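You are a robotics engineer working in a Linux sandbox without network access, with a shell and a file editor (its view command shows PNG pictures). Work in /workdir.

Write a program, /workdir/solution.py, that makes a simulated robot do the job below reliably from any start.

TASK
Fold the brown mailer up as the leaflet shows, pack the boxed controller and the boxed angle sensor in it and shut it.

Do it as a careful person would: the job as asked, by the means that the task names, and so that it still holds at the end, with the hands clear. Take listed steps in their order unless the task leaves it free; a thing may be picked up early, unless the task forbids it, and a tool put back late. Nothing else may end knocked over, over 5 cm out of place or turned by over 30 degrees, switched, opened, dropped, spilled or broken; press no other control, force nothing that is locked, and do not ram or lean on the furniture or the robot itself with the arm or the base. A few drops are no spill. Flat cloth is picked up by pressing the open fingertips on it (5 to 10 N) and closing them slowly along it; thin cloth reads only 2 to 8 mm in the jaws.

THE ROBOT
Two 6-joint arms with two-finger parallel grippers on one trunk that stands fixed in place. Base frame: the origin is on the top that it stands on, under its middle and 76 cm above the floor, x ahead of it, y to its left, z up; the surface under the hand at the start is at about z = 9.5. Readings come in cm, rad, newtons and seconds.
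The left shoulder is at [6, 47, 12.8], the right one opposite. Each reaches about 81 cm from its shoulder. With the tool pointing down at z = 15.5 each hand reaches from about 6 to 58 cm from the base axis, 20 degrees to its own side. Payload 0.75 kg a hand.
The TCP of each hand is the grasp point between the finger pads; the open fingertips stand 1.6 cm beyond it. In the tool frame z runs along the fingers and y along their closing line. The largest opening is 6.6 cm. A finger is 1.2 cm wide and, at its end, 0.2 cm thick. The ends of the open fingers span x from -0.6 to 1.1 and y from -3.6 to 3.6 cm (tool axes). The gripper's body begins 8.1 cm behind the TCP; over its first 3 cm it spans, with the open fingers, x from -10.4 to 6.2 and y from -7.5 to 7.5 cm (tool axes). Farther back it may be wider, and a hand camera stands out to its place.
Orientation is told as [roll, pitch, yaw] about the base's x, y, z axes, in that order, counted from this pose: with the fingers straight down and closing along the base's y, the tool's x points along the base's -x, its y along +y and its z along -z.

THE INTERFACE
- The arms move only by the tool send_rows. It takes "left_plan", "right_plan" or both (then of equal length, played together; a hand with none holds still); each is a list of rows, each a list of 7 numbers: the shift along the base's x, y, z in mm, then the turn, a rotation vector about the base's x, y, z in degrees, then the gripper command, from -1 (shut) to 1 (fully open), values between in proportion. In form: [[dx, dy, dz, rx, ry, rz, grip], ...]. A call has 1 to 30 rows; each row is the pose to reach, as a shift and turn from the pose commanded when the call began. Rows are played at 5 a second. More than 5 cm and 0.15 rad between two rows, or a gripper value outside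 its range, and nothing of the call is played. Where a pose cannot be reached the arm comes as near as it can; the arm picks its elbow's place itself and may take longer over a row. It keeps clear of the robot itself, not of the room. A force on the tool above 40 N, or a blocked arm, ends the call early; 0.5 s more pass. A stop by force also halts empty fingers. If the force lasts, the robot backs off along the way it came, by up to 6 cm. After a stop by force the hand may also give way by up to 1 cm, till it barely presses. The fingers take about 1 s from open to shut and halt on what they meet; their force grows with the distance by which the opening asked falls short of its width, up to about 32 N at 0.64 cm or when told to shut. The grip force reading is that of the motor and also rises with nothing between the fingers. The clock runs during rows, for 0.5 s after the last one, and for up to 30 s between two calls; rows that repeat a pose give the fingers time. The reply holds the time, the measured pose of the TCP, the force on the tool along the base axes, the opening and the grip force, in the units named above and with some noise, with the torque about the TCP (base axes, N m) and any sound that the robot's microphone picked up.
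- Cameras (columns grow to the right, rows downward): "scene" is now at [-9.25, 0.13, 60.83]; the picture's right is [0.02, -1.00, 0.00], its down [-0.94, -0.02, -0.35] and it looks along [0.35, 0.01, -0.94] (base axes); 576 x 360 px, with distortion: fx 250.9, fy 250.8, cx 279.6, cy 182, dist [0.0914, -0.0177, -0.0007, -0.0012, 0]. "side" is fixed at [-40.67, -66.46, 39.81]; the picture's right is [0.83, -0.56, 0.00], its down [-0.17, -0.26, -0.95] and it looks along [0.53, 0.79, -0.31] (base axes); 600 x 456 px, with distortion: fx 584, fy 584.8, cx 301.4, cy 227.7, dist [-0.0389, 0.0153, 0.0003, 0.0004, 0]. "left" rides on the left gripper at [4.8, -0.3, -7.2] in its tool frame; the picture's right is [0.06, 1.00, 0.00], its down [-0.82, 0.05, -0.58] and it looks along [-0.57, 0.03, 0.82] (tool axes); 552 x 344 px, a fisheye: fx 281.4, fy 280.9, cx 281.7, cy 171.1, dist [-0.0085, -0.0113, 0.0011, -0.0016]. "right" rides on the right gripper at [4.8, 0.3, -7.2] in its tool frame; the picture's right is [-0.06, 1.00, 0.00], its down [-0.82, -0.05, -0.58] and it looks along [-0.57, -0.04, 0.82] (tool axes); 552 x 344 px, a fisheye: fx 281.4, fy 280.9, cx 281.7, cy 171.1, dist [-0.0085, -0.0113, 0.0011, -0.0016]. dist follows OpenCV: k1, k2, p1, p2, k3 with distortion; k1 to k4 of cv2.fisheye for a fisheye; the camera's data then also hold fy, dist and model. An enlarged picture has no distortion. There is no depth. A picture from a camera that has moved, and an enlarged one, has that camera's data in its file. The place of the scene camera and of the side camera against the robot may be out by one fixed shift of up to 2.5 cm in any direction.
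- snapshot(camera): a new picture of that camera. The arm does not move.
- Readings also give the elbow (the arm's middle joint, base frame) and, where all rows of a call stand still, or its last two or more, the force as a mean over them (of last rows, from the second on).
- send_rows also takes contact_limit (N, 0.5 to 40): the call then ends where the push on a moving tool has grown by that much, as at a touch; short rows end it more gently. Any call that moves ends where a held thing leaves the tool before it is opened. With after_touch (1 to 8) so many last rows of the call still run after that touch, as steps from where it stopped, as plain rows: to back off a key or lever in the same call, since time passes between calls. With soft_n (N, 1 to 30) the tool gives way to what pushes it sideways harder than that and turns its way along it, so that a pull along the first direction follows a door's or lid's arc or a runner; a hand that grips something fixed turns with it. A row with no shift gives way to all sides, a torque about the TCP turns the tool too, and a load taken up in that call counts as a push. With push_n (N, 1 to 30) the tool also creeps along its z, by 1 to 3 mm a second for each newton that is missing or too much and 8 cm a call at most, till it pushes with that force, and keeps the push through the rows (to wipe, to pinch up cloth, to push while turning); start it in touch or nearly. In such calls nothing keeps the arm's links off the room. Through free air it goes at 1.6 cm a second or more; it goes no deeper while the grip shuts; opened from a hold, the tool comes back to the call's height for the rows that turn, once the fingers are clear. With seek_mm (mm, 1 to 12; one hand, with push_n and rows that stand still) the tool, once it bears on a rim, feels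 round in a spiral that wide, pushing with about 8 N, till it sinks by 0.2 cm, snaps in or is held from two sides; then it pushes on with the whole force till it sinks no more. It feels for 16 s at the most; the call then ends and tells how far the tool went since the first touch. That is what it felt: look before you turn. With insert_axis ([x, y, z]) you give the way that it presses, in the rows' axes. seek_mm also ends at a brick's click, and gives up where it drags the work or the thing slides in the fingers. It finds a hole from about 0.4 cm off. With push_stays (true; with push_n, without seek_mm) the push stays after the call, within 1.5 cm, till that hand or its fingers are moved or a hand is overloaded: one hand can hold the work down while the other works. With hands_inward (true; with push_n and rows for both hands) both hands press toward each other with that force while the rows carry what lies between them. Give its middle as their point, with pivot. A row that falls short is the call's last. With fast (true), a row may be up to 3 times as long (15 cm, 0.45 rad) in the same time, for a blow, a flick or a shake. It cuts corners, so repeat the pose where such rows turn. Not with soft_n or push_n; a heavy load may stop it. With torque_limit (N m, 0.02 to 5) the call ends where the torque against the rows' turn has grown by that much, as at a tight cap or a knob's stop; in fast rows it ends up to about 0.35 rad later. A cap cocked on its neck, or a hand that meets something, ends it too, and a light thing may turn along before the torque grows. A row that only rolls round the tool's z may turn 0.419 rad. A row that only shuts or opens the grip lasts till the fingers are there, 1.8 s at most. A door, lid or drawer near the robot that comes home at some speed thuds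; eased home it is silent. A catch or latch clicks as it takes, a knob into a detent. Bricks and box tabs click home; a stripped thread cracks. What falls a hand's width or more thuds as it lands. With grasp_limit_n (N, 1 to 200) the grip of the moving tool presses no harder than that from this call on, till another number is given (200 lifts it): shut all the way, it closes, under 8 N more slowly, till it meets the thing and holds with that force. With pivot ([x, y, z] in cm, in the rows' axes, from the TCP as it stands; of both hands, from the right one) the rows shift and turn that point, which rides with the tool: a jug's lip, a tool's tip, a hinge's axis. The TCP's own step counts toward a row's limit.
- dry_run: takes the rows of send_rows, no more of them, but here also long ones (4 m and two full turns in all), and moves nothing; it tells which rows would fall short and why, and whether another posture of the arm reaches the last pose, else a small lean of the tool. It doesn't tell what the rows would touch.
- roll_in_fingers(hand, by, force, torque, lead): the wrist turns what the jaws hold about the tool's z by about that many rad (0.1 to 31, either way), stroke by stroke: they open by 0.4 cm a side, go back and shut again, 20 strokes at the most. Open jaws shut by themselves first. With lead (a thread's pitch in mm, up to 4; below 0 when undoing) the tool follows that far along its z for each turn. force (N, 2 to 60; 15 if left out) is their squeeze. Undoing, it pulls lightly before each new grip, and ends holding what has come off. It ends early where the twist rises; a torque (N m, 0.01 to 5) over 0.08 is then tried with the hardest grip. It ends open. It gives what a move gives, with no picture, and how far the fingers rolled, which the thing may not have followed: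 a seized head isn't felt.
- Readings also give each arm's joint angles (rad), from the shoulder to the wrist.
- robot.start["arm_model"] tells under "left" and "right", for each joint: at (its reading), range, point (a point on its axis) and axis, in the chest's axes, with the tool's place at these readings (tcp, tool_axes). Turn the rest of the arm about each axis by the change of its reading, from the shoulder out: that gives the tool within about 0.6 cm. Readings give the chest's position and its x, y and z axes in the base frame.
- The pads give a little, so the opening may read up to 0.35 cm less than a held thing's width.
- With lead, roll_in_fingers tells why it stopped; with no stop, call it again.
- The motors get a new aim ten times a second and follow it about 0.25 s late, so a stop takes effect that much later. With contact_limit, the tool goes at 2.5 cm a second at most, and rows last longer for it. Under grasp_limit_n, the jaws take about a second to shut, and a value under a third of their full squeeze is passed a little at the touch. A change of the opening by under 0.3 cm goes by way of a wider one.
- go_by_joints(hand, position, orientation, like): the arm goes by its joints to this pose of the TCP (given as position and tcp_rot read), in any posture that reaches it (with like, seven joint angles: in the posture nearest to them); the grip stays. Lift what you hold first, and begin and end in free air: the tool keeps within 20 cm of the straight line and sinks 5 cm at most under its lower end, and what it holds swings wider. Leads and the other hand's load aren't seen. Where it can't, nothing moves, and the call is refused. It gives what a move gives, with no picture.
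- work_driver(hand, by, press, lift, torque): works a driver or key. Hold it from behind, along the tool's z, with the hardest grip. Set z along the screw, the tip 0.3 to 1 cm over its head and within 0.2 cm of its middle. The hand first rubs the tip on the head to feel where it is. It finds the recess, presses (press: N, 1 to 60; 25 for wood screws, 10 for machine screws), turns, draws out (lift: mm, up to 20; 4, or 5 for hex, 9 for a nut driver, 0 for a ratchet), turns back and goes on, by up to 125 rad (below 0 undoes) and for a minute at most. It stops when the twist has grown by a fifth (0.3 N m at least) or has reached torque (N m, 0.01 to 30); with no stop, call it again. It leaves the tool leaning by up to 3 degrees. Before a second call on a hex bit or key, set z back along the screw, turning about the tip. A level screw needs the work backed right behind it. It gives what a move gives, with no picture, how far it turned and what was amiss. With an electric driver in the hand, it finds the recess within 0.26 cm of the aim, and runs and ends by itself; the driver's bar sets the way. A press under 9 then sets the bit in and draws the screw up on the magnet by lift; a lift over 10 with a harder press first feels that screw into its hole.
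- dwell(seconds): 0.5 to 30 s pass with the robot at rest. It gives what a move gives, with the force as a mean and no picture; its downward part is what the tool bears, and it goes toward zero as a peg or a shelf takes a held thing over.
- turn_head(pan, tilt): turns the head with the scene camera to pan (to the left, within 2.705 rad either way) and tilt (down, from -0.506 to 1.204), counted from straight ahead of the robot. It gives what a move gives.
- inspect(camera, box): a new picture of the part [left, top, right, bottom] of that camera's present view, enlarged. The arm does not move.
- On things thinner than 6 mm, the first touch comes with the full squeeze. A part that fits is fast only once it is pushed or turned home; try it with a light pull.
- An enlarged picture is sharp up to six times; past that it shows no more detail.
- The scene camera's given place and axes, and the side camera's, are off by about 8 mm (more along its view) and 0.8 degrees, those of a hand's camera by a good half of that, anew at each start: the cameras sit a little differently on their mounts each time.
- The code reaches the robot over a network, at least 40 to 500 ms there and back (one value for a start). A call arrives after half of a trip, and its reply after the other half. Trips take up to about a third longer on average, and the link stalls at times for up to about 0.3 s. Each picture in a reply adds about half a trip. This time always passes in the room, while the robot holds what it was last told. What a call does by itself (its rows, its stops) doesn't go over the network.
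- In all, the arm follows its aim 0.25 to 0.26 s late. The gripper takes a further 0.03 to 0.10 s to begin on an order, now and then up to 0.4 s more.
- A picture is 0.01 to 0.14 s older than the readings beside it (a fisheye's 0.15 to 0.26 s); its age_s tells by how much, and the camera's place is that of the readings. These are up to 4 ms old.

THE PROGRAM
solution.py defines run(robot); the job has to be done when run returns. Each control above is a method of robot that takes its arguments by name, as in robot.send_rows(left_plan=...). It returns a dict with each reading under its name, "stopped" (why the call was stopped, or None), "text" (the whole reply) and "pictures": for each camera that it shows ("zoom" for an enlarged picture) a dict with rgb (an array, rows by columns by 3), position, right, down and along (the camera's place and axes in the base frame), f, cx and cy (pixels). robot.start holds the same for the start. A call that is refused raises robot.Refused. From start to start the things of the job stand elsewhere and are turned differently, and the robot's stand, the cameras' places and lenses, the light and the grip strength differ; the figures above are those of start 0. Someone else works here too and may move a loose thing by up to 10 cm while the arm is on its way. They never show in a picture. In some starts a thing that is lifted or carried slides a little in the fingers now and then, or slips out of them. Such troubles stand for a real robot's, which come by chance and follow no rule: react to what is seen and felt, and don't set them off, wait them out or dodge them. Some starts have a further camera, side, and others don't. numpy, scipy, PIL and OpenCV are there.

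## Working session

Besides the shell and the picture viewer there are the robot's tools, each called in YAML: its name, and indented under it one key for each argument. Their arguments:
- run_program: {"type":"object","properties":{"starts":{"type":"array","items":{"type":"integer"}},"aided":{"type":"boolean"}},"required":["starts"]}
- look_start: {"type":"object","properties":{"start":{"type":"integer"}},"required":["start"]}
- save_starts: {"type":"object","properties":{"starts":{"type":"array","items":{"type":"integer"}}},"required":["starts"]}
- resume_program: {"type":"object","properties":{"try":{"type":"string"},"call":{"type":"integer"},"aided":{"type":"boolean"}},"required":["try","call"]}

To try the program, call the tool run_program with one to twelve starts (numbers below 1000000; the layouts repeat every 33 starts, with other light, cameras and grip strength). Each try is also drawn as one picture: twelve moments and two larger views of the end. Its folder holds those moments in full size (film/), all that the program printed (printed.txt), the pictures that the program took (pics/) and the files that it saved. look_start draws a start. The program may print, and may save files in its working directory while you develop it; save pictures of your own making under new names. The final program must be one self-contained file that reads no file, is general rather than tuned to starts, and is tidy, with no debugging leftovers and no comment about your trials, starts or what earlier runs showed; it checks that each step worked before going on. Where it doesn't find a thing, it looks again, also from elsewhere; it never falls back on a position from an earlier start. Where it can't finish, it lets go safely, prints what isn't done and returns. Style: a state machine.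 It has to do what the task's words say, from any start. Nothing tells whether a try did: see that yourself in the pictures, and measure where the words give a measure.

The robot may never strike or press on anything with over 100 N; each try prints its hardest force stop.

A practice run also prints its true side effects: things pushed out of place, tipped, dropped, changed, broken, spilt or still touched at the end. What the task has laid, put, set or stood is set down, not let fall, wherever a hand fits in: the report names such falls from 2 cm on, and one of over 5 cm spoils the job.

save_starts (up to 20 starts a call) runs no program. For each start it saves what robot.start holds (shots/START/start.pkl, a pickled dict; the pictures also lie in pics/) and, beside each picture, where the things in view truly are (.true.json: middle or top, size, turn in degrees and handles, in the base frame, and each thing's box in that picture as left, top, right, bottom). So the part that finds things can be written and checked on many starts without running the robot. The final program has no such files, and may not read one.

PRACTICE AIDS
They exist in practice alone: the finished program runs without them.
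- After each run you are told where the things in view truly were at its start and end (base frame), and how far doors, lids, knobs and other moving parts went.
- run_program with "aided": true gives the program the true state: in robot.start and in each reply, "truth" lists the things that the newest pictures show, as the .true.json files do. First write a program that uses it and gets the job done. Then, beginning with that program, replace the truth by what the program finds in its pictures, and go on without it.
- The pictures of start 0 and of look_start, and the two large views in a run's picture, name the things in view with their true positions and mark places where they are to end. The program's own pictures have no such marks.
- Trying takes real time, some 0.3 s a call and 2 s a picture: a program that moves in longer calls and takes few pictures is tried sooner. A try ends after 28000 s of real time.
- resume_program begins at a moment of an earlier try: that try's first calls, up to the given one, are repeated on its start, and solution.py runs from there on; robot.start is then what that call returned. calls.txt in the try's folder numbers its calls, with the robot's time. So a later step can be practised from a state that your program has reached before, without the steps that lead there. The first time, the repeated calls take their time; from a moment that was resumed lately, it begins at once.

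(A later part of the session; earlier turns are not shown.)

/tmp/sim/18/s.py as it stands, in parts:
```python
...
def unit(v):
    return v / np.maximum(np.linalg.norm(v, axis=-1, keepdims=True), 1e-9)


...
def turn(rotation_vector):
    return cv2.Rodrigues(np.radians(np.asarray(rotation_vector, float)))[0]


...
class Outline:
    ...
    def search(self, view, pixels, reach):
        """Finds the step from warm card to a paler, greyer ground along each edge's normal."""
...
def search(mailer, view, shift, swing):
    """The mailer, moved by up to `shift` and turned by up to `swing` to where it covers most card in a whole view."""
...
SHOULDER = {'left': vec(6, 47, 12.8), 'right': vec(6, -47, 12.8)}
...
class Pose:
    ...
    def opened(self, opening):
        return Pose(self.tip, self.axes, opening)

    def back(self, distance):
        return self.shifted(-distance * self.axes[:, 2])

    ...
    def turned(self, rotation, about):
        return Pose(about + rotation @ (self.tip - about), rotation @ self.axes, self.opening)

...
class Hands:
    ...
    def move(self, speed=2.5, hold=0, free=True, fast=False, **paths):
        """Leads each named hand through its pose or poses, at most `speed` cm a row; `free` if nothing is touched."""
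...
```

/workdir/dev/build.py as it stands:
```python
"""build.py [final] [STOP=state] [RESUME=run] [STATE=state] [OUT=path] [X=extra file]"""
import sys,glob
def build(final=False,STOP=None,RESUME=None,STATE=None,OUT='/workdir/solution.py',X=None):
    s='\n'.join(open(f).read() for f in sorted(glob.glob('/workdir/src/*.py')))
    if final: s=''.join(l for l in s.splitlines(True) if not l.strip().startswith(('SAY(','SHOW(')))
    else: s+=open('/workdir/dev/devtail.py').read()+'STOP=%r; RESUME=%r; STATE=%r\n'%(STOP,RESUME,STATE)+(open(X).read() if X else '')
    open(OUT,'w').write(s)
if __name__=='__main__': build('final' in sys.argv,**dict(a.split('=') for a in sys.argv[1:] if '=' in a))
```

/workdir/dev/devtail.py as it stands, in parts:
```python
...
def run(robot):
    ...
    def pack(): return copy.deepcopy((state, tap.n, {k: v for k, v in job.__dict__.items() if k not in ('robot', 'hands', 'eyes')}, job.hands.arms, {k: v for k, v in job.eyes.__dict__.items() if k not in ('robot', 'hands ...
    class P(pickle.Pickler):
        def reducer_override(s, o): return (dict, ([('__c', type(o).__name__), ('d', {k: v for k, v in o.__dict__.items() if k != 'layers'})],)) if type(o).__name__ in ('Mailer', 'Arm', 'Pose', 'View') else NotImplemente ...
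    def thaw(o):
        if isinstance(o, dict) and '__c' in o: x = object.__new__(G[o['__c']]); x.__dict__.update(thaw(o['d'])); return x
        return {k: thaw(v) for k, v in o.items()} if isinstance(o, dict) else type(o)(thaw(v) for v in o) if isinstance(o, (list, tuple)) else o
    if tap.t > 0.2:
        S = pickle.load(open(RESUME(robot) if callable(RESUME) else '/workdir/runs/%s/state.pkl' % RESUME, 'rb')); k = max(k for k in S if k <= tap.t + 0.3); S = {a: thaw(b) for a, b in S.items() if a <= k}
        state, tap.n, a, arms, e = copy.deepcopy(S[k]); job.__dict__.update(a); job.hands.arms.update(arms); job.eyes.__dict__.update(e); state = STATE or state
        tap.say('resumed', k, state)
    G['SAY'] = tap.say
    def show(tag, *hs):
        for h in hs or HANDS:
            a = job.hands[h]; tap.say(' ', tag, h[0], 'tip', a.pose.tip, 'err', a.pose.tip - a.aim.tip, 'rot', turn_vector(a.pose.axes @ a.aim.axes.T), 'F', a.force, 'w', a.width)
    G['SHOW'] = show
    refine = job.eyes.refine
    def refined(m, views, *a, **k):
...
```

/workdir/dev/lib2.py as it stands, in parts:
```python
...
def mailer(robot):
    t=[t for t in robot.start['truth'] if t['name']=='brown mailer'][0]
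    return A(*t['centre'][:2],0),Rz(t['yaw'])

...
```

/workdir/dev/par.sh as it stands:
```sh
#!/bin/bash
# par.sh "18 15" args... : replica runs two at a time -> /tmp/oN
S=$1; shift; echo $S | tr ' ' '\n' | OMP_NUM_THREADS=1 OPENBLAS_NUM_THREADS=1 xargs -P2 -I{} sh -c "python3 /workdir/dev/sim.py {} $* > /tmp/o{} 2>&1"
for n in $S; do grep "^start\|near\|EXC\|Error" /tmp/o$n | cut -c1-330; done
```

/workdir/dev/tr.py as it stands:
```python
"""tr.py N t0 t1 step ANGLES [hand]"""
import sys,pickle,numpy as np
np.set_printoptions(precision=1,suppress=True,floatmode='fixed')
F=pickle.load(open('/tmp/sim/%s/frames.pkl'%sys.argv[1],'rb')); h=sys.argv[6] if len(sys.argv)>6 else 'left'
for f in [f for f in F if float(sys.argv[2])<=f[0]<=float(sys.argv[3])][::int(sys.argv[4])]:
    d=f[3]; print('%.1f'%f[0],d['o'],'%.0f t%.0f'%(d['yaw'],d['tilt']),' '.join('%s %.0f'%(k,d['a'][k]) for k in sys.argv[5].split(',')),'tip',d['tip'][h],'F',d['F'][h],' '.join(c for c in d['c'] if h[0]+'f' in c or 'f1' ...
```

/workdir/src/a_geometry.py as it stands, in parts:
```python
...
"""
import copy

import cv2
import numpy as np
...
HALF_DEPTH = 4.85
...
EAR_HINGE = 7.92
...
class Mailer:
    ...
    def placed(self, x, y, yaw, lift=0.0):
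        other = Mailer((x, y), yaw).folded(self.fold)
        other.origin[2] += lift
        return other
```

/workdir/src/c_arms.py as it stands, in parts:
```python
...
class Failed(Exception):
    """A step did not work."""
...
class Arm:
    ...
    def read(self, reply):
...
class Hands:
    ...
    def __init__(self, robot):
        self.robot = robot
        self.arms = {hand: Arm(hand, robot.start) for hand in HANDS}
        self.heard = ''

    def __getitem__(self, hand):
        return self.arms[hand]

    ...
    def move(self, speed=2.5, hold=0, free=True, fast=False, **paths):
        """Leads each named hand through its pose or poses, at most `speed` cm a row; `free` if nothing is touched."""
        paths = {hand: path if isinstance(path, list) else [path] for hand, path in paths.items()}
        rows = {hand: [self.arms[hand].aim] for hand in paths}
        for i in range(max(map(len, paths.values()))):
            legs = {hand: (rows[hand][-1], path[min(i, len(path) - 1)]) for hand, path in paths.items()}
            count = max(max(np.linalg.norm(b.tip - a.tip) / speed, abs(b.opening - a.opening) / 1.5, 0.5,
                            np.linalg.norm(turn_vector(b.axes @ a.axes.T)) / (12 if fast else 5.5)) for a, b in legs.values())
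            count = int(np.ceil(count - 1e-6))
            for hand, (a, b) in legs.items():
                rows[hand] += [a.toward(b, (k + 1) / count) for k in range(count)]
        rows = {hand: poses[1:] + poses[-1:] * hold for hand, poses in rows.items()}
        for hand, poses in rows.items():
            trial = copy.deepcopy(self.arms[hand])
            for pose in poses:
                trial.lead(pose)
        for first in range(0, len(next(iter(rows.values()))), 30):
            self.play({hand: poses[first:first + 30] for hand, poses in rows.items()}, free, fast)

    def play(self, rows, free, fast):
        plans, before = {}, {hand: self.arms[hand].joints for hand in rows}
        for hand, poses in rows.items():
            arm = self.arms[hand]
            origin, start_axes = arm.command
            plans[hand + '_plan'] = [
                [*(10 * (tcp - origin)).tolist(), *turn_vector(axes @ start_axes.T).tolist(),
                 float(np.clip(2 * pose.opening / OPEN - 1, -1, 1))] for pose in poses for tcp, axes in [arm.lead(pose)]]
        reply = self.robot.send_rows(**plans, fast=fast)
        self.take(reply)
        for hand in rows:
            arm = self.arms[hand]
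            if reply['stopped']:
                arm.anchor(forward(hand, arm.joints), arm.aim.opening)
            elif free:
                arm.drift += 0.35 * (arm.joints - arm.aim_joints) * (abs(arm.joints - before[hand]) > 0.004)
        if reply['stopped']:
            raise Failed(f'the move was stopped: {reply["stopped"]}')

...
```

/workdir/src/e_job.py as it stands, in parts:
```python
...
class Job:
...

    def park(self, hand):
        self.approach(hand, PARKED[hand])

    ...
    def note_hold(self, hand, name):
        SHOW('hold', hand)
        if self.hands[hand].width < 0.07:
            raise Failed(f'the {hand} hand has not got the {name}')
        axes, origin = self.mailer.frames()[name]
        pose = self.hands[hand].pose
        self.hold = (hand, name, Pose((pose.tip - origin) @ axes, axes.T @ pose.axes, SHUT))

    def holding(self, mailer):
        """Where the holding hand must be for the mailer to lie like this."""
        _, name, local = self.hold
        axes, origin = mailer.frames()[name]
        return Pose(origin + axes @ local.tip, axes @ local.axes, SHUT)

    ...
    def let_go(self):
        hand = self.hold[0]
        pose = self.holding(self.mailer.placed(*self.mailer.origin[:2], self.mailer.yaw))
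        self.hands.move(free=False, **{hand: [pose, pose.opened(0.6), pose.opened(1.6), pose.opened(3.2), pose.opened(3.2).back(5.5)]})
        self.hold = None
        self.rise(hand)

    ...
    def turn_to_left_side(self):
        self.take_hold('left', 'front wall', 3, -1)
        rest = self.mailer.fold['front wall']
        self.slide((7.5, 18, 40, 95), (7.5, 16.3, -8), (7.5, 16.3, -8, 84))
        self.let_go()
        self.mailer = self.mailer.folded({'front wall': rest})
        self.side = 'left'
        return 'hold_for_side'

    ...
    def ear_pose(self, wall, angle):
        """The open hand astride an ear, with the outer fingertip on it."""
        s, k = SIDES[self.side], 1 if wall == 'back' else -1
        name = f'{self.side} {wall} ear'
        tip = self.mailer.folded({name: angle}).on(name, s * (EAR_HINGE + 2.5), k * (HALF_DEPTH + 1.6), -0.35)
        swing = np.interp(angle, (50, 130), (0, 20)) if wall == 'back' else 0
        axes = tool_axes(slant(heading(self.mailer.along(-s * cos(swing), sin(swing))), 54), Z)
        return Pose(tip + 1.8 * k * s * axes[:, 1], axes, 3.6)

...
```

View /workdir/start0/pics/000_side.png

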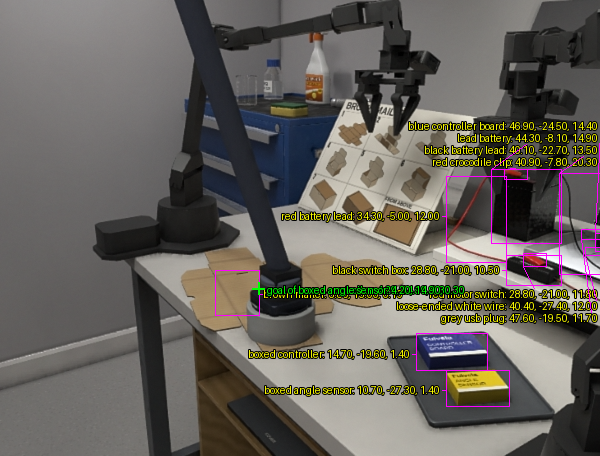

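```bash
cd /workdir && grep -n "ear\|STATE\|look" /tmp/o18 | cut -c1-200 | sed -n 1,60p; python3 dev/tr.py 18 152 159 2 FW,BW,LBE | cut -c1-200; tail -5 runs/032_start18/calls.txt
```

```text
2:49 #36 STATE fold_front
3:52 #39   look 400 0.99 at [-2.65 19.4   0.1 ] yaw -69.7 err [ 0.05  0.   -0.  ] -0.0 tilt 0
5:60 #43   look 281 0.99 at [-1.56 19.54  0.22] yaw -70.3 err [0.04 0.04 0.12] -0.1 tilt 0 FW 90/84
7:78 #49   look 392 0.99 at [ 9.31 22.4   0.1 ] yaw 89.8 err [ 0.11 -0.   -0.  ] -0.0 tilt 0 FW 69/69
8:78 #49 STATE fold_back
9:86 #54   look 381 0.99 at [ 9.31 22.39  0.1 ] yaw 89.8 err [ 0.11 -0.01 -0.  ] -0.0 tilt 0 FW 69/69
13:111 #65   look 372 0.95 at [10.43 22.19  0.1 ] yaw 87.3 err [ 0.03 -0.01 -0.  ] 0.0 tilt 0 FW 69/69 BW 74/76 L 6/3
14:111 #65 STATE turn_to_left_side
15:115 #68   look 317 0.96 at [10.43 22.18  0.1 ] yaw 87.3 err [ 0.03 -0.02 -0.  ] 0.0 tilt 0 FW 69/69 BW 74/76 L 5/3
17:129 #73 STATE hold_for_side
18:135 #78   look 343 0.97 at [ 7.55 16.76  0.1 ] yaw -7.6 err [ 0.05 -0.04 -0.  ] -0.1 tilt 0 FW 69/69 BW 75/76 L 4/3
20:141 #82   bear r tip [10.76 11.15  3.26] err [-0.06  0.16  1.03] rot [ 0.72  0.12 -0.25] F [ 1.2 -0.6  1.5] w 0.2
21:141 #83   look 325 0.96 at [ 7.53 16.92  0.1 ] yaw -7.8 err [0.03 0.02 0.  ] -0.0 tilt 0 FW 82/81 BW 75/76
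22:141 #83 STATE fold_ears
23:150 #87   ear l tip [ 1.14 16.16  1.86] err [-0.28  0.15 -0.04] rot [ 0.11  0.25 -0.11] F [-2.8  1.5  1.9] w 3.59
24:150 #87   ear r tip [10.88 11.35  3.26] err [0.06 0.36 1.03] rot [ 1.26 -0.07 -0.12] F [0.9 0.2 1.1] w 0.21
25:153 #90   look 461 0.96 at [ 7.63 17.2   0.12] yaw -7.6 err [0.03 0.   0.02] -0.1 tilt 0 FW 81/81 BW 76/76 LFE 79/76
26:158 #92   ear l tip [ 1.58 21.09  1.59] err [-1.05  1.16 -0.46] rot [1.3  1.9  1.83] F [-7.7  5.8  0.4] w 3.79
27:158 #92   ear r tip [11.72 11.17  3.26] err [0.9  0.18 1.03] rot [ 0.94 -0.37 -1.3 ] F [0.4 0.4 0.2] w 0.21
28:161 #95   look 520 0.97 at [ 8.22 16.97  0.11] yaw -7.3 err [ 0.02 -0.03  0.01] -0.1 tilt 0 FW 81/81 BW 76/76 LFE 79/76 LBE 11/11
29:161 #95 STATE raise_side
32:177 #103   look 385 0.83 at [ 8.5  17.29  0.1 ] yaw -7.3 err [ 0.1  -0.11  0.  ] 0.2 tilt 0 FW 80/80 BW 74/74 LFE 79/76 LBE 10/13 LOW 20/6 LWT 0/25
33:177 #103 STATE roll_side
34:178 #105   look 237 0.86 at [ 8.52 17.27  0.1 ] yaw -7.1 err [ 0.12 -0.13 -0.  ] 0.3 tilt 0 FW 90/90 BW 74/74 LFE 79/76 LBE 10/13 LOW 21/6 LWT 0/25
152.0 [ 7.6 17.2  0.1] -8 t0 FW 81 BW 76 LBE -0 tip [-13.4  -1.8   3.0] F [-0.0  0.0 -0.0] 
152.4 [ 7.6 17.2  0.1] -8 t0 FW 81 BW 76 LBE -0 tip [-15.4  -1.8   3.7] F [-0.0  0.0 -0.0] 
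153.1 [ 7.6 17.2  0.1] -8 t0 FW 81 BW 76 LBE -0 tip [-15.9  -0.5   3.6] F [-0.0  0.0 -0.0] 
153.5 [ 7.6 17.2  0.1] -8 t0 FW 81 BW 76 LBE -0 tip [-15.8   4.1   3.2] F [-0.0  0.0 -0.0] 
153.9 [ 7.6 17.2  0.1] -8 t0 FW 81 BW 76 LBE -0 tip [-12.7   5.1   2.1] F [-0.0  0.0 -0.0] 
154.6 [ 7.6 17.2  0.1] -8 t0 FW 81 BW 76 LBE -0 tip [-9.8  5.1  1.1] F [-0.0  0.0 -0.0] 
155.0 [ 7.6 17.2  0.1] -8 t0 FW 81 BW 76 LBE -0 tip [-10.1   4.5   1.3] F [-0.0  0.0 -0.0] 
155.4 [ 7.6 17.2  0.1] -7 t0 FW 81 BW 81 LBE 3 tip [-10.4   3.5   1.5] F [ 0.4  0.5 -0.2] LBE/lf1
155.8 [ 7.5 17.2  0.2] -7 t1 FW 81 BW 93 LBE 8 tip [-10.3   2.7   1.6] F [-3.0  2.8 -0.1] LBE/lf1
156.2 [ 7.6 17.2  0.2] -7 t1 FW 82 BW 99 LBE 18 tip [-9.7  2.2  1.6] F [-7.1  4.2  0.4] LBE/LOW LBE/lf1
156.6 [ 8.0 17.1  0.2] -8 t1 FW 82 BW 98 LBE 22 tip [-9.2  2.2  1.6] F [-10.2   5.0   0.5] LBE/LOW LBE/lf1
157.0 [ 8.4 17.1  0.1] -9 t0 FW 81 BW 96 LBE 27 tip [-8.5  2.4  1.6] F [-11.2   4.3   1.2] LBE/LOW LBE/lf1 LFE/lf-1
157.4 [ 8.5 17.1  0.1] -9 t0 FW 81 BW 95 LBE 26 tip [-7.7  2.8  1.5] F [-9.7  3.8  0.9] LBE/lf1 LFE/lf-1
158.1 [ 8.5 17.0  0.2] -8 t1 FW 82 BW 97 LBE 23 tip [-7.6  2.9  1.5] F [-4.0  7.2  0.1] LBE/LOW LBE/lf1
158.5 [ 8.1 16.7  0.4] -6 t3 FW 84 BW 97 LBE 22 tip [-8.1  2.7  1.6] F [2.6 8.0 0.1] LBE/LOW LBE/lf1
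158.9 [ 8.1 16.8  0.1] -7 t0 FW 82 BW 96 LBE 16 tip [-10.0   2.3   1.9] F [ 0.7  1.6 -0.2] LBE/lf1
111 238.4 s send_rows
112 238.7 s snapshot
113 239.0 s inspect
114 242.0 s send_rows
115 249.1 s send_rows
```

```bash
cd /workdir && python3 - <<'E'
import re
p='src/c_arms.py'; s=open(p).read()
s=s.replace("""        for first in range(0, len(next(iter(rows.values()))), 30):
            self.play({hand: poses[first:first + 30] for hand, poses in rows.items()}, free, fast)

    def play(self, rows, free, fast):
""","""        first = 0
        while first < len(next(iter(rows.values()))):
            first += self.play({hand: poses[first:first + 30] for hand, poses in rows.items()}, free, fast)

    def play(self, rows, free, fast):
        \"\"\"Sends one call's rows and tells how many of them were played.\"\"\"
""")
s=s.replace("""        if reply['stopped']:
            raise Failed(f'the move was stopped: {reply["stopped"]}')
""","""        if not reply['stopped']:
            return 30
        brushed = re.search(r'row (\\d+) \\((\\w+) hand\\): the held thing left', reply['stopped'])
        if not brushed or brushed[2] == self.holder:
            raise Failed(f'the move was stopped: {reply["stopped"]}')
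        return max(1, int(brushed[1]) - 1)
""")
s=s.replace("        self.heard = ''\n\n    def __getitem__","        self.heard = ''\n        self.holder = None\n\n    def __getitem__")
open(p,'w').write(s)
p='src/a_geometry.py'; s=open(p).read()
s=s.replace("import copy\n","import copy\nimport re\n"); open(p,'w').write(s)
p='src/e_job.py'; s=open(p).read()
s=s.replace("s * (EAR_HINGE + 2.5), k * (HALF_DEPTH + 1.6), -0.35)","s * (EAR_HINGE + 3.1), k * (HALF_DEPTH + 1.2), -0.35)")
s=s.replace("(7.5, 16.3, -8), (7.5, 16.3, -8, 84)","(7.5, 15.5, -8), (7.5, 15.5, -8, 84)")
s=s.replace("""        self.hold = (hand, name,""","""        self.hands.holder = hand
        self.hold = (hand, name,""")
s=s.replace("""        pose = self.holding(self.mailer.placed(*self.mailer.origin[:2], self.mailer.yaw))
""","""        pose = self.holding(self.mailer.placed(*self.mailer.origin[:2], self.mailer.yaw))
        self.hands.holder = None
""")
open(p,'w').write(s)
p='dev/devtail.py'; s=open(p).read()
s=s.replace("job.hands.arms.update(arms);","job.hands.arms.update(arms); job.hands.holder = job.hold and job.hold[0];")
open(p,'w').write(s)
E
time dev/par.sh "18 11" resume=turn_to_left_side stop=turn_to_right_side; grep -h "ear l\|look\|roll\|squee\|TEXT" /tmp/o18 /tmp/o11 | cut -c1-200
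```

```text
start 18 t 193 peak 5 {'name': 'brown mailer', 'centre': [8.1, 16.9, 0.1], 'yaw': -8.0, 'tilt': 0} FW 90 BW 75 L 3 LFE 89 LBE 89 LOW 89 LWT 88 LIW 93 {'left'}
  near left lid wing/left rail 0.4 @152-153
193 #108 EXC Failed: the right hand cannot reach [11.7 11.4  7. ] | 1188:run > 1114:roll_side > 910:let_go > 596:move > 548:lead
start 11 t 196 peak 4 {'name': 'brown mailer', 'centre': [8.2, 16.9, 0.1], 'yaw': -8.6, 'tilt': 0} FW 90 BW 75 L 3 LFE 89 LBE 89 LOW 89 LWT 88 LIW 93 {'left'}
  near left lid wing/left rail 0.4 @154-155
196 #109 EXC Failed: the right hand cannot reach [11.6 11.5  7. ] | 1188:run > 1114:roll_side > 910:let_go > 596:move > 548:lead
  near left lid wing/left rail 0.4 @152-153
115 #68   look 318 0.95 at [10.43 22.18  0.1 ] yaw 87.3 err [ 0.03 -0.02 -0.  ] 0.0 tilt 0 FW 69/69 BW 74/76 L 5/3
135 #78   look 349 0.99 at [ 7.56 15.97  0.1 ] yaw -7.6 err [ 0.06 -0.03  0.  ] -0.1 tilt 0 FW 69/69 BW 75/76 L 4/3
141 #83   look 328 0.98 at [ 7.54 16.14  0.1 ] yaw -7.9 err [ 0.04 -0.06  0.  ] -0.1 tilt 0 FW 82/81 BW 75/76
153 #87   ear l tip [ 1.81 15.64  1.52] err [-0.19  0.12 -0.02] rot [ 0.09  0.16 -0.01] F [-1.9  1.3  1.7] w 3.59
156 #90   look 484 0.97 at [ 7.61 16.44  0.12] yaw -7.6 err [ 0.01 -0.06  0.02] -0.1 tilt 0 FW 81/81 BW 76/76 LFE 79/78
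163 #92   ear l tip [ 2.75 18.86  1.67] err [-0.33  0.14 -0.07] rot [0.06 0.42 0.01] F [-3.5  0.2  1. ] w 3.59
166 #95   look 497 0.97 at [ 7.72 16.49  0.11] yaw -7.7 err [ 0.02 -0.01  0.01] -0.1 tilt 0 FW 81/80 BW 76/76 LFE 79/78 LBE 73/73
182 #103   look 478 0.97 at [ 8.2  16.87  0.12] yaw -8.1 err [ 0.   -0.03  0.02] -0.0 tilt 0 FW 79/79 BW 76/76 LFE 79/78 LBE 73/74 LOW 44/43
182 #103 STATE roll_side
183 #105   look 285 0.97 at [ 8.17 16.84  0.1 ] yaw -8.2 err [ 0.07 -0.06  0.  ] -0.2 tilt 0 FW 90/90 BW 76/77 LFE 79/85 LBE 73/73 LOW 43/43
192 #107   rolled l tip [ 0.61 17.84  3.09] err [ 0.01 -0.09  0.13] rot [-0.27 -0.01  0.01] F [-0.  -0.1  3.5] w 1.52
192 #107   rolled r tip [11.46 11.53  3.29] err [0.41 0.3  1.05] rot [ 1.31 -0.24 -0.47] F [0.  0.2 0.8] w 0.21
193 #108 TEXT ['a click']
193 #108   squeezed l tip [ 0.22 17.9   2.96] err [-0.12 -0.07  0.11] rot [-0.18  0.21  0.32] F [-0.9  0.2  4.7] w 0.66
193 #108   squeezed r tip [11.45 11.53  3.29] err [0.4  0.3  1.05] rot [ 1.3  -0.24 -0.47] F [ 0.1  0.3 -0.4] w 0.21
193 #108 EXC Failed: the right hand cannot reach [11.7 11.4  7. ] | 1188:run > 1114:roll_side > 910:let_go > 596:move > 548:lead
  near left lid wing/left rail 0.4 @154-155
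115 #68   look 367 0.95 at [10.39 21.73  0.1 ] yaw 88.7 err [-0.11  0.13  0.  ] 0.1 tilt 0 FW 68/70 BW 77/76
137 #79   look 286 0.96 at [ 7.53 16.02  0.1 ] yaw -7.4 err [0.03 0.12 0.  ] -0.1 tilt 0 FW 69/70 BW 76/76
143 #84   look 266 0.96 at [ 7.57 16.22  0.1 ] yaw -8.1 err [-0.03  0.02  0.  ] -0.1 tilt 0 FW 82/82 BW 75/76
155 #88   ear l tip [ 1.83 15.74  1.52] err [-0.19  0.11 -0.02] rot [ 0.09  0.15 -0.03] F [-1.9  1.3  1.7] w 3.59
158 #91   look 331 0.94 at [ 7.67 16.52  0.11] yaw -7.8 err [-0.03  0.02  0.01] -0.0 tilt 0 FW 81/81 BW 75/76 LFE 78/77
165 #93   ear l tip [ 2.82 18.95  1.68] err [-0.33  0.13 -0.06] rot [0.05 0.41 0.  ] F [-3.5 -0.   1.8] w 3.59
168 #96   look 424 0.95 at [ 7.73 16.55  0.13] yaw -7.9 err [0.03 0.05 0.03] -0.1 tilt 0 FW 81/81 BW 76/76 LFE 78/77 LBE 74/74
184 #104   look 443 0.94 at [ 8.2  16.96  0.12] yaw -8.7 err [-0.    0.06  0.02] -0.1 tilt 0 FW 79/80 BW 76/76 LFE 78/77 LBE 74/74 LOW 44/43
184 #104 STATE roll_side
185 #106   look 255 0.95 at [ 8.18 16.95  0.1 ] yaw -8.9 err [-0.02  0.05  0.  ] -0.3 tilt 0 FW 90/90 BW 76/76 LFE 78/85 LBE 74/74 LOW 44/43
194 #108   rolled l tip [ 0.63 18.04  3.11] err [ 0.02 -0.09  0.14] rot [-0.28 -0.02  0.01] F [-0.1 -0.1  3.9] w 1.52
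194 #108   rolled r tip [11.39 11.56  3.27] err [0.34 0.28 1.02] rot [ 1.24 -0.23 -0.36] F [-0.1  0.1  0.2] w 0.2
196 #109 TEXT ['a click']
196 #109   squeezed l tip [ 0.23 18.09  2.96] err [-0.12 -0.08  0.11] rot [-0.18  0.21  0.29] F [0.1 0.8 4.1] w 0.65
196 #109   squeezed r tip [11.39 11.56  3.27] err [0.34 0.28 1.02] rot [ 1.23 -0.24 -0.36] F [ 0.2  0.4 -0.4] w 0.2
196 #109 EXC Failed: the right hand cannot reach [11.6 11.5  7. ] | 1188:run > 1114:roll_side > 910:let_go > 596:move > 548:lead
real	0m30.500s
user	0m57.617s
sys	0m0.595s
```

```bash
cd /workdir && python3 - <<'E'
p='src/e_job.py'; s=open(p).read()
s=s.replace("""        self.hands.move(free=False, **{hand: [pose, pose.opened(0.6), pose.opened(1.6), pose.opened(3.2), pose.opened(3.2).back(5.5)]})
""","""        clear = self.within_reach(hand, pose.opened(4.4).back(5.5))
        self.hands.move(free=False, **{hand: [pose, pose.opened(0.6), pose.opened(1.6), pose.opened(4.4), clear]})
""")
s=s.replace("""    def park(self, hand):""","""    def within_reach(self, hand, pose):
        \"\"\"The pose, leant about its tip toward the shoulder as far as the arm needs that.\"\"\"
        for _ in range(30):
            wrist = pose.back(21.6).tip - SHOULDER[hand]
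            if np.linalg.norm(wrist) > 59.3:
                pose = pose.turned(turn(unit(np.cross(pose.axes[:, 2], wrist))), pose.tip)
        return pose

    def park(self, hand):""")
open(p,'w').write(s)
E
dev/par.sh "18 11" resume=roll_side stop=turn_to_right_side; python3 dev/build.py STOP=turn_to_right_side
```

```text
start 18 t 199 peak 5 {'name': 'brown mailer', 'centre': [8.3, 16.8, 0.1], 'yaw': -8.6, 'tilt': 0} FW 78 BW 76 L 3 LFE 88 LBE 88 LOW 89 LWT 88 LIW 93 {'left'}
start 11 t 201 peak 4 {'name': 'brown mailer', 'centre': [8.4, 16.9, 0.1], 'yaw': -9.0, 'tilt': 0} FW 78 BW 76 L 3 LFE 88 LBE 88 LOW 89 LWT 88 LIW 93 {'left'}
  near left rail/right eye 1.2 @196-196
```

run_program:
  starts: [18,6,11]
  aided: true

```text
start 18: the program ran to its end; ended at 266 s after 118 calls; force stops 0; side effects: mailer front is still touched; mailer left side is still touched; mailer left inner is still touched; picture: runs/033_start18/film.png
truly, at the start (base frame, cm): brown mailer middle [10.4, 21.0, 0.1], turned -68.0 degrees; boxed controller middle [8.6, -22.5, 1.4], turned -96.0 degrees; brown mailer inside top [10.8, 21.2, 0.3], turned -68.0 degrees; boxed angle sensor middle [-0.1, -21.6, 1.4], turned -96.0 degrees; red battery lead middle [34.3, -5.0, 12.0]; red crocodile clip middle [40.9, -7.8, 20.3], turned -85.0 degrees; lead battery middle [44.3, -8.1, 14.9], turned -85.0 degrees; brown mailer right inner wall middle [17.2, 4.3, 0.1], turned to -0.0 degrees (shut 90.0, open 0.0); red motor switch middle [28.8, -21.0, 11.8], turned to 12.0 degrees (shut -12.0, open 12.0); brown mailer right wall top middle [15.9, 7.3, 0.1], turned to -0.0 degrees (shut 90.0, open 0.0); black switch box middle [28.8, -21.0, 10.5], turned -90.0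 degrees; brown mailer right back ear middle [21.4, 14.7, 0.1], turned to 0.0 degrees (shut 90.0, open 0.0); brown mailer right lid wing middle [28.7, 18.1, 0.1], turned to 0.0 degrees (shut 90.0, open 0.0); grey usb cable middle [49.0, -1.1, 4.1]; brown mailer right outer wall middle [14.6, 10.5, 0.1], turned to -0.0 degrees (shut 90.0, open 0.0); black battery lead middle [40.1, -22.7, 13.5]
truly, at the end (base frame, cm): brown mailer middle [9.0, 18.2, 0.1], turned -10.0 degrees; boxed controller middle [8.6, -22.5, 1.4], turned -96.0 degrees; brown mailer inside top [9.1, 18.6, 0.2], turned -10.0 degrees; boxed angle sensor middle [-0.1, -21.6, 1.4], turned -96.0 degrees; brown mailer left wall top middle [1.1, 19.6, 6.4], turned to 94.2 degrees (shut 90.0, open 0.0); brown mailer left inner wall middle [2.3, 19.4, 3.4], turned to 70.2 degrees (shut 90.0, open 0.0); brown mailer left outer wall middle [0.9, 19.7, 3.3], turned to 89.2 degrees (shut 90.0, open 0.0); brown mailer left front ear middle [0.7, 16.8, 3.2], turned to 89.3 degrees (shut 90.0, open 0.0); brown mailer front wall middle [8.1, 13.3, 3.2], turned to 87.8 degrees (shut 90.0, open 0.0); brown mailer left back ear middle [2.0, 24.0, 3.7], turned to 89.0 degrees (shut 90.0, open 0.0); brown mailer right front ear middle [18.0, 11.5, 3.1], turned to -0.0 degrees (shut 90.0, open 0.0); brown mailer right outer wall middle [20.2, 16.2, 0.1], turned to 0.3 degrees (shut 90.0, open 0.0); brown mailer back wall middle [10.1, 24.5, 2.9], turned to 61.4 degrees (shut 90.0, open 0.0); brown mailer left lid wing middle [1.3, 29.3, 10.0], turned to 0.3 degrees (shut 90.0, open 0.0); brown mailer right wall top middle [23.5, 15.5, 0.2], turned to 0.1 degrees (shut 90.0, open 0.0); brown mailer right back ear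 middle [20.0, 22.6, 2.7], turned to -1.1 degrees (shut 90.0, open 0.0)
truly, parts that move: brown mailer right inner wall turns from 90 (shut) to 0 (open) degrees: -0 at the start, -0 to 0.1 on the way, 0.1 at the end; red motor switch turns from -12 (shut) to 12 (open) degrees: 12 at the start, 12 to 12 on the way, 12 at the end; brown mailer right wall top turns from 90 (shut) to 0 (open) degrees: -0 at the start, -0 to 0.1 on the way, 0.1 at the end; brown mailer right back ear turns from 90 (shut) to 0 (open) degrees: 0 at the start, -1.2 to 0.2 on the way, -1.1 at the end; brown mailer right lid wing turns from 90 (shut) to 0 (open) degrees: 0 at the start, 0 to 0.2 on the way, 0.2 at the end; brown mailer right outer wall turns from 90 (shut) to 0 (open) degrees: -0 at the start, -0 to 0.4 on the way, 0.3 at the end; brown mailer right front ear turns from 90 (shut) to 0 (open) degrees: -0 at the start, -0 to -0 on the way, -0 at the end; brown mailer back wall turns from 90 (shut) to 0 (open) degrees: -0 at the start, -0 to 139.3 on the way, 61.4 at the end
EXC <run_path>.Failed: the right hand cannot reach [11.3 13.   3.3] | 1197:run > 1123:roll_side > 919:let_go > 596:move > 548:lead

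start 6: the program ran to its end; ended at 263 s after 123 calls; force stops 0; side effects: mailer left side is still touched; mailer left inner is still touched; picture: runs/033_start6/film.png
truly, at the start (base frame, cm): brown mailer middle [10.2, 20.3, 0.1], turned -81.0 degrees; boxed controller middle [19.2, -19.4, 1.4], turned -35.0 degrees; brown mailer inside top [10.6, 20.3, 0.3], turned -81.0 degrees; boxed angle sensor middle [14.2, -26.6, 1.4], turned -35.0 degrees; red crocodile clip middle [40.9, -7.8, 20.3], turned -85.0 degrees; red battery lead middle [34.3, -5.0, 12.0]; lead battery middle [44.3, -8.1, 14.9], turned -85.0 degrees; mailer leaflet middle [48.7, 32.6, 13.3], turned -86.0 degrees; red motor switch middle [28.8, -21.0, 11.8], turned to 12.0 degrees (shut -12.0, open 12.0); black battery lead middle [40.1, -22.7, 13.5]; black switch box middle [28.8, -21.0, 10.5], turned -90.0 degrees; grey usb plug middle [47.6, -19.5, 11.7], turned 75.0 degrees; grey usb cable middle [49.0, -1.1, 4.1]; loose-ended white wire middle [40.4, -27.4, 12.0]; blue controller board middle [46.9, -24.5, 14.4], turned 57.0 degrees; thin red wire middle [42.2, -27.9, 11.8]
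truly, at the end (base frame, cm): brown mailer middle [8.2, 17.1, 0.1], turned -9.0 degrees; boxed controller middle [19.2, -19.4, 1.4], turned -35.0 degrees; brown mailer inside top [8.2, 17.5, 0.2], turned -9.0 degrees; boxed angle sensor middle [14.2, -26.6, 1.4], turned -35.0 degrees; brown mailer left wall top middle [0.3, 18.3, 6.3], turned to 94.6 degrees (shut 90.0, open 0.0); brown mailer left inner wall middle [1.4, 18.1, 3.4], turned to 69.6 degrees (shut 90.0, open 0.0); brown mailer left outer wall middle [0.0, 18.3, 3.3], turned to 89.3 degrees (shut 90.0, open 0.0); brown mailer left front ear middle [-0.1, 15.3, 3.3], turned to 89.3 degrees (shut 90.0, open 0.0); brown mailer left back ear middle [1.0, 22.6, 3.7], turned to 89.1 degrees (shut 90.0, open 0.0); brown mailer front wall middle [7.4, 12.0, 3.2], turned to 84.5 degrees (shut 90.0, open 0.0); brown mailer back wall middle [9.1, 23.4, 2.9], turned to 61.9 degrees (shut 90.0, open 0.0); brown mailer left lid wing middle [0.2, 27.8, 10.1], turned to 0.3 degrees (shut 90.0, open 0.0); brown mailer lid middle [9.6, 26.4, 10.1], turned to 8.6 degrees (shut 90.0, open 0.0); brown mailer right front ear middle [17.3, 10.5, 3.1], turned to -0.1 degrees (shut 90.0, open 0.0); brown mailer tuck flap middle [10.0, 28.8, 17.2], turned to 1.3 degrees (shut 90.0, open 0.0); brown mailer right back ear middle [19.0, 21.8, 2.7], turned to -1.1 degrees (shut 90.0, open 0.0)
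truly, parts that move: red motor switch turns from -12 (shut) to 12 (open) degrees: 12 at the start, 12 to 12 on the way, 12 at the end; brown mailer left lid wing turns from 90 (shut) to 0 (open) degrees: 0 at the start, 0 to 0.3 on the way, 0.3 at the end; brown mailer tuck flap turns from 90 (shut) to 0 (open) degrees: -0 at the start, -0 to 3.8 on the way, 1.3 at the end; brown mailer right inner wall turns from 90 (shut) to 0 (open) degrees: -0 at the start, -0 to -0 on the way, 0 at the end; brown mailer left back ear turns from 90 (shut) to 0 (open) degrees: 0 at the start, -3.2 to 152.3 on the way, 89.1 at the end; brown mailer back wall turns from 90 (shut) to 0 (open) degrees: -0 at the start, -0 to 139.3 on the way, 61.9 at the end; brown mailer lid turns from 90 (shut) to 0 (open) degrees: -0 at the start, -0 to 26 on the way, 8.6 at the end; brown mailer left outer wall turns from 90 (shut) to 0 (open) degrees: -0 at the start, -0 to 89.9 on the way, 89.3 at the end

start 11: the program ran to its end; ended at 268 s after 110 calls; force stops 0; side effects: mailer front is still touched; mailer left side is still touched; mailer left inner is still touched; picture: runs/033_start11/film.png
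truly, at the start (base frame, cm): brown mailer middle [8.5, 23.3, 0.1], turned -108.0 degrees; boxed controller middle [13.6, -16.5, 1.4], turned -96.0 degrees; brown mailer inside top [8.9, 23.2, 0.3], turned -108.0 degrees; boxed angle sensor middle [5.0, -15.5, 1.4], turned -96.0 degrees; black sensor wire middle [46.6, -41.9, 15.7]; white sensor cable middle [36.1, -39.7, 11.2]; yellow motor wire middle [43.8, -37.4, 12.4]; white motor wire middle [43.4, -36.7, 12.9]; long rod middle [46.8, -42.4, 32.3], turned to 97.0 degrees (shut 0.0, open 97.0); motor rig middle [45.3, -26.4, 20.3], turned -90.0 degrees; black test lead middle [31.9, -34.3, 11.1]; wire-frame motor driver middle [42.6, -31.3, 11.4], turned -90.0 degrees; black crocodile clip middle [36.7, -29.5, 12.6], turned -90.0 degrees; black crocodile clip middle [39.6, -27.1, 13.3], turned -90.0 degrees; mailer leaflet middle [51.4, 42.0, 13.3], turned -93.0 degrees; yellow pointer middle [38.7, -24.0, 14.1], turned to 97.0 degrees (shut 0.0, open 140.0)
truly, at the end (base frame, cm): brown mailer middle [8.5, 17.7, 0.1], turned -9.0 degrees; boxed controller middle [13.6, -16.5, 1.4], turned -96.0 degrees; brown mailer inside top [8.6, 18.1, 0.2], turned -9.0 degrees; boxed angle sensor middle [5.0, -15.5, 1.4], turned -96.0 degrees; brown mailer left wall top middle [0.6, 18.9, 6.4], turned to 93.9 degrees (shut 90.0, open 0.0); brown mailer left inner wall middle [1.8, 18.8, 3.4], turned to 70.6 degrees (shut 90.0, open 0.0); brown mailer left outer wall middle [0.4, 19.0, 3.3], turned to 89.2 degrees (shut 90.0, open 0.0); brown mailer left front ear middle [0.3, 16.1, 3.1], turned to 89.4 degrees (shut 90.0, open 0.0); brown mailer front wall middle [7.8, 12.8, 3.2], turned to 88.7 degrees (shut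 90.0, open 0.0); brown mailer left back ear middle [1.3, 23.3, 3.7], turned to 89.0 degrees (shut 90.0, open 0.0); brown mailer right front ear middle [17.7, 11.3, 3.1], turned to -0.8 degrees (shut 90.0, open 0.0); brown mailer right outer wall middle [19.8, 16.0, 0.1], turned to 0.1 degrees (shut 90.0, open 0.0); brown mailer back wall middle [9.5, 24.1, 2.9], turned to 60.5 degrees (shut 90.0, open 0.0); brown mailer left lid wing middle [0.6, 28.7, 10.0], turned to 0.3 degrees (shut 90.0, open 0.0); brown mailer right wall top middle [23.1, 15.5, 0.1], turned to 0.0 degrees (shut 90.0, open 0.0); brown mailer right back ear middle [19.4, 22.5, 2.7], turned to -1.1 degrees (shut 90.0, open 0.0)
truly, parts that move: long rod turns from 0 (shut) to 97 (open) degrees: 97 at the start, 97 to 97 on the way, 97 at the end; yellow pointer turns from 0 (shut) to 140 (open) degrees: 97 at the start, 97 to 97 on the way, 97 at the end; red motor switch turns from -12 (shut) to 12 (open) degrees: 12 at the start, 12 to 12 on the way, 12 at the end; brown mailer left back ear turns from 90 (shut) to 0 (open) degrees: 0 at the start, -3 to 155.1 on the way, 89 at the end; brown mailer left outer wall turns from 90 (shut) to 0 (open) degrees: -0 at the start, -0 to 89.6 on the way, 89.2 at the end; brown mailer left lid wing turns from 90 (shut) to 0 (open) degrees: 0 at the start, 0 to 0.3 on the way, 0.3 at the end; brown mailer left wall top turns from 90 (shut) to 0 (open) degrees: -0 at the start, -0.4 to 93.9 on the way, 93.9 at the end; brown mailer back wall turns from 90 (shut) to 0 (open) degrees: -0 at the start, -0.1 to 139.2 on the way, 60.5 at the end
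EXC <run_path>.Failed: the right hand cannot reach [11.  12.8  3.4] | 1197:run > 1123:roll_side > 919:let_go > 596:move > 548:lead
```

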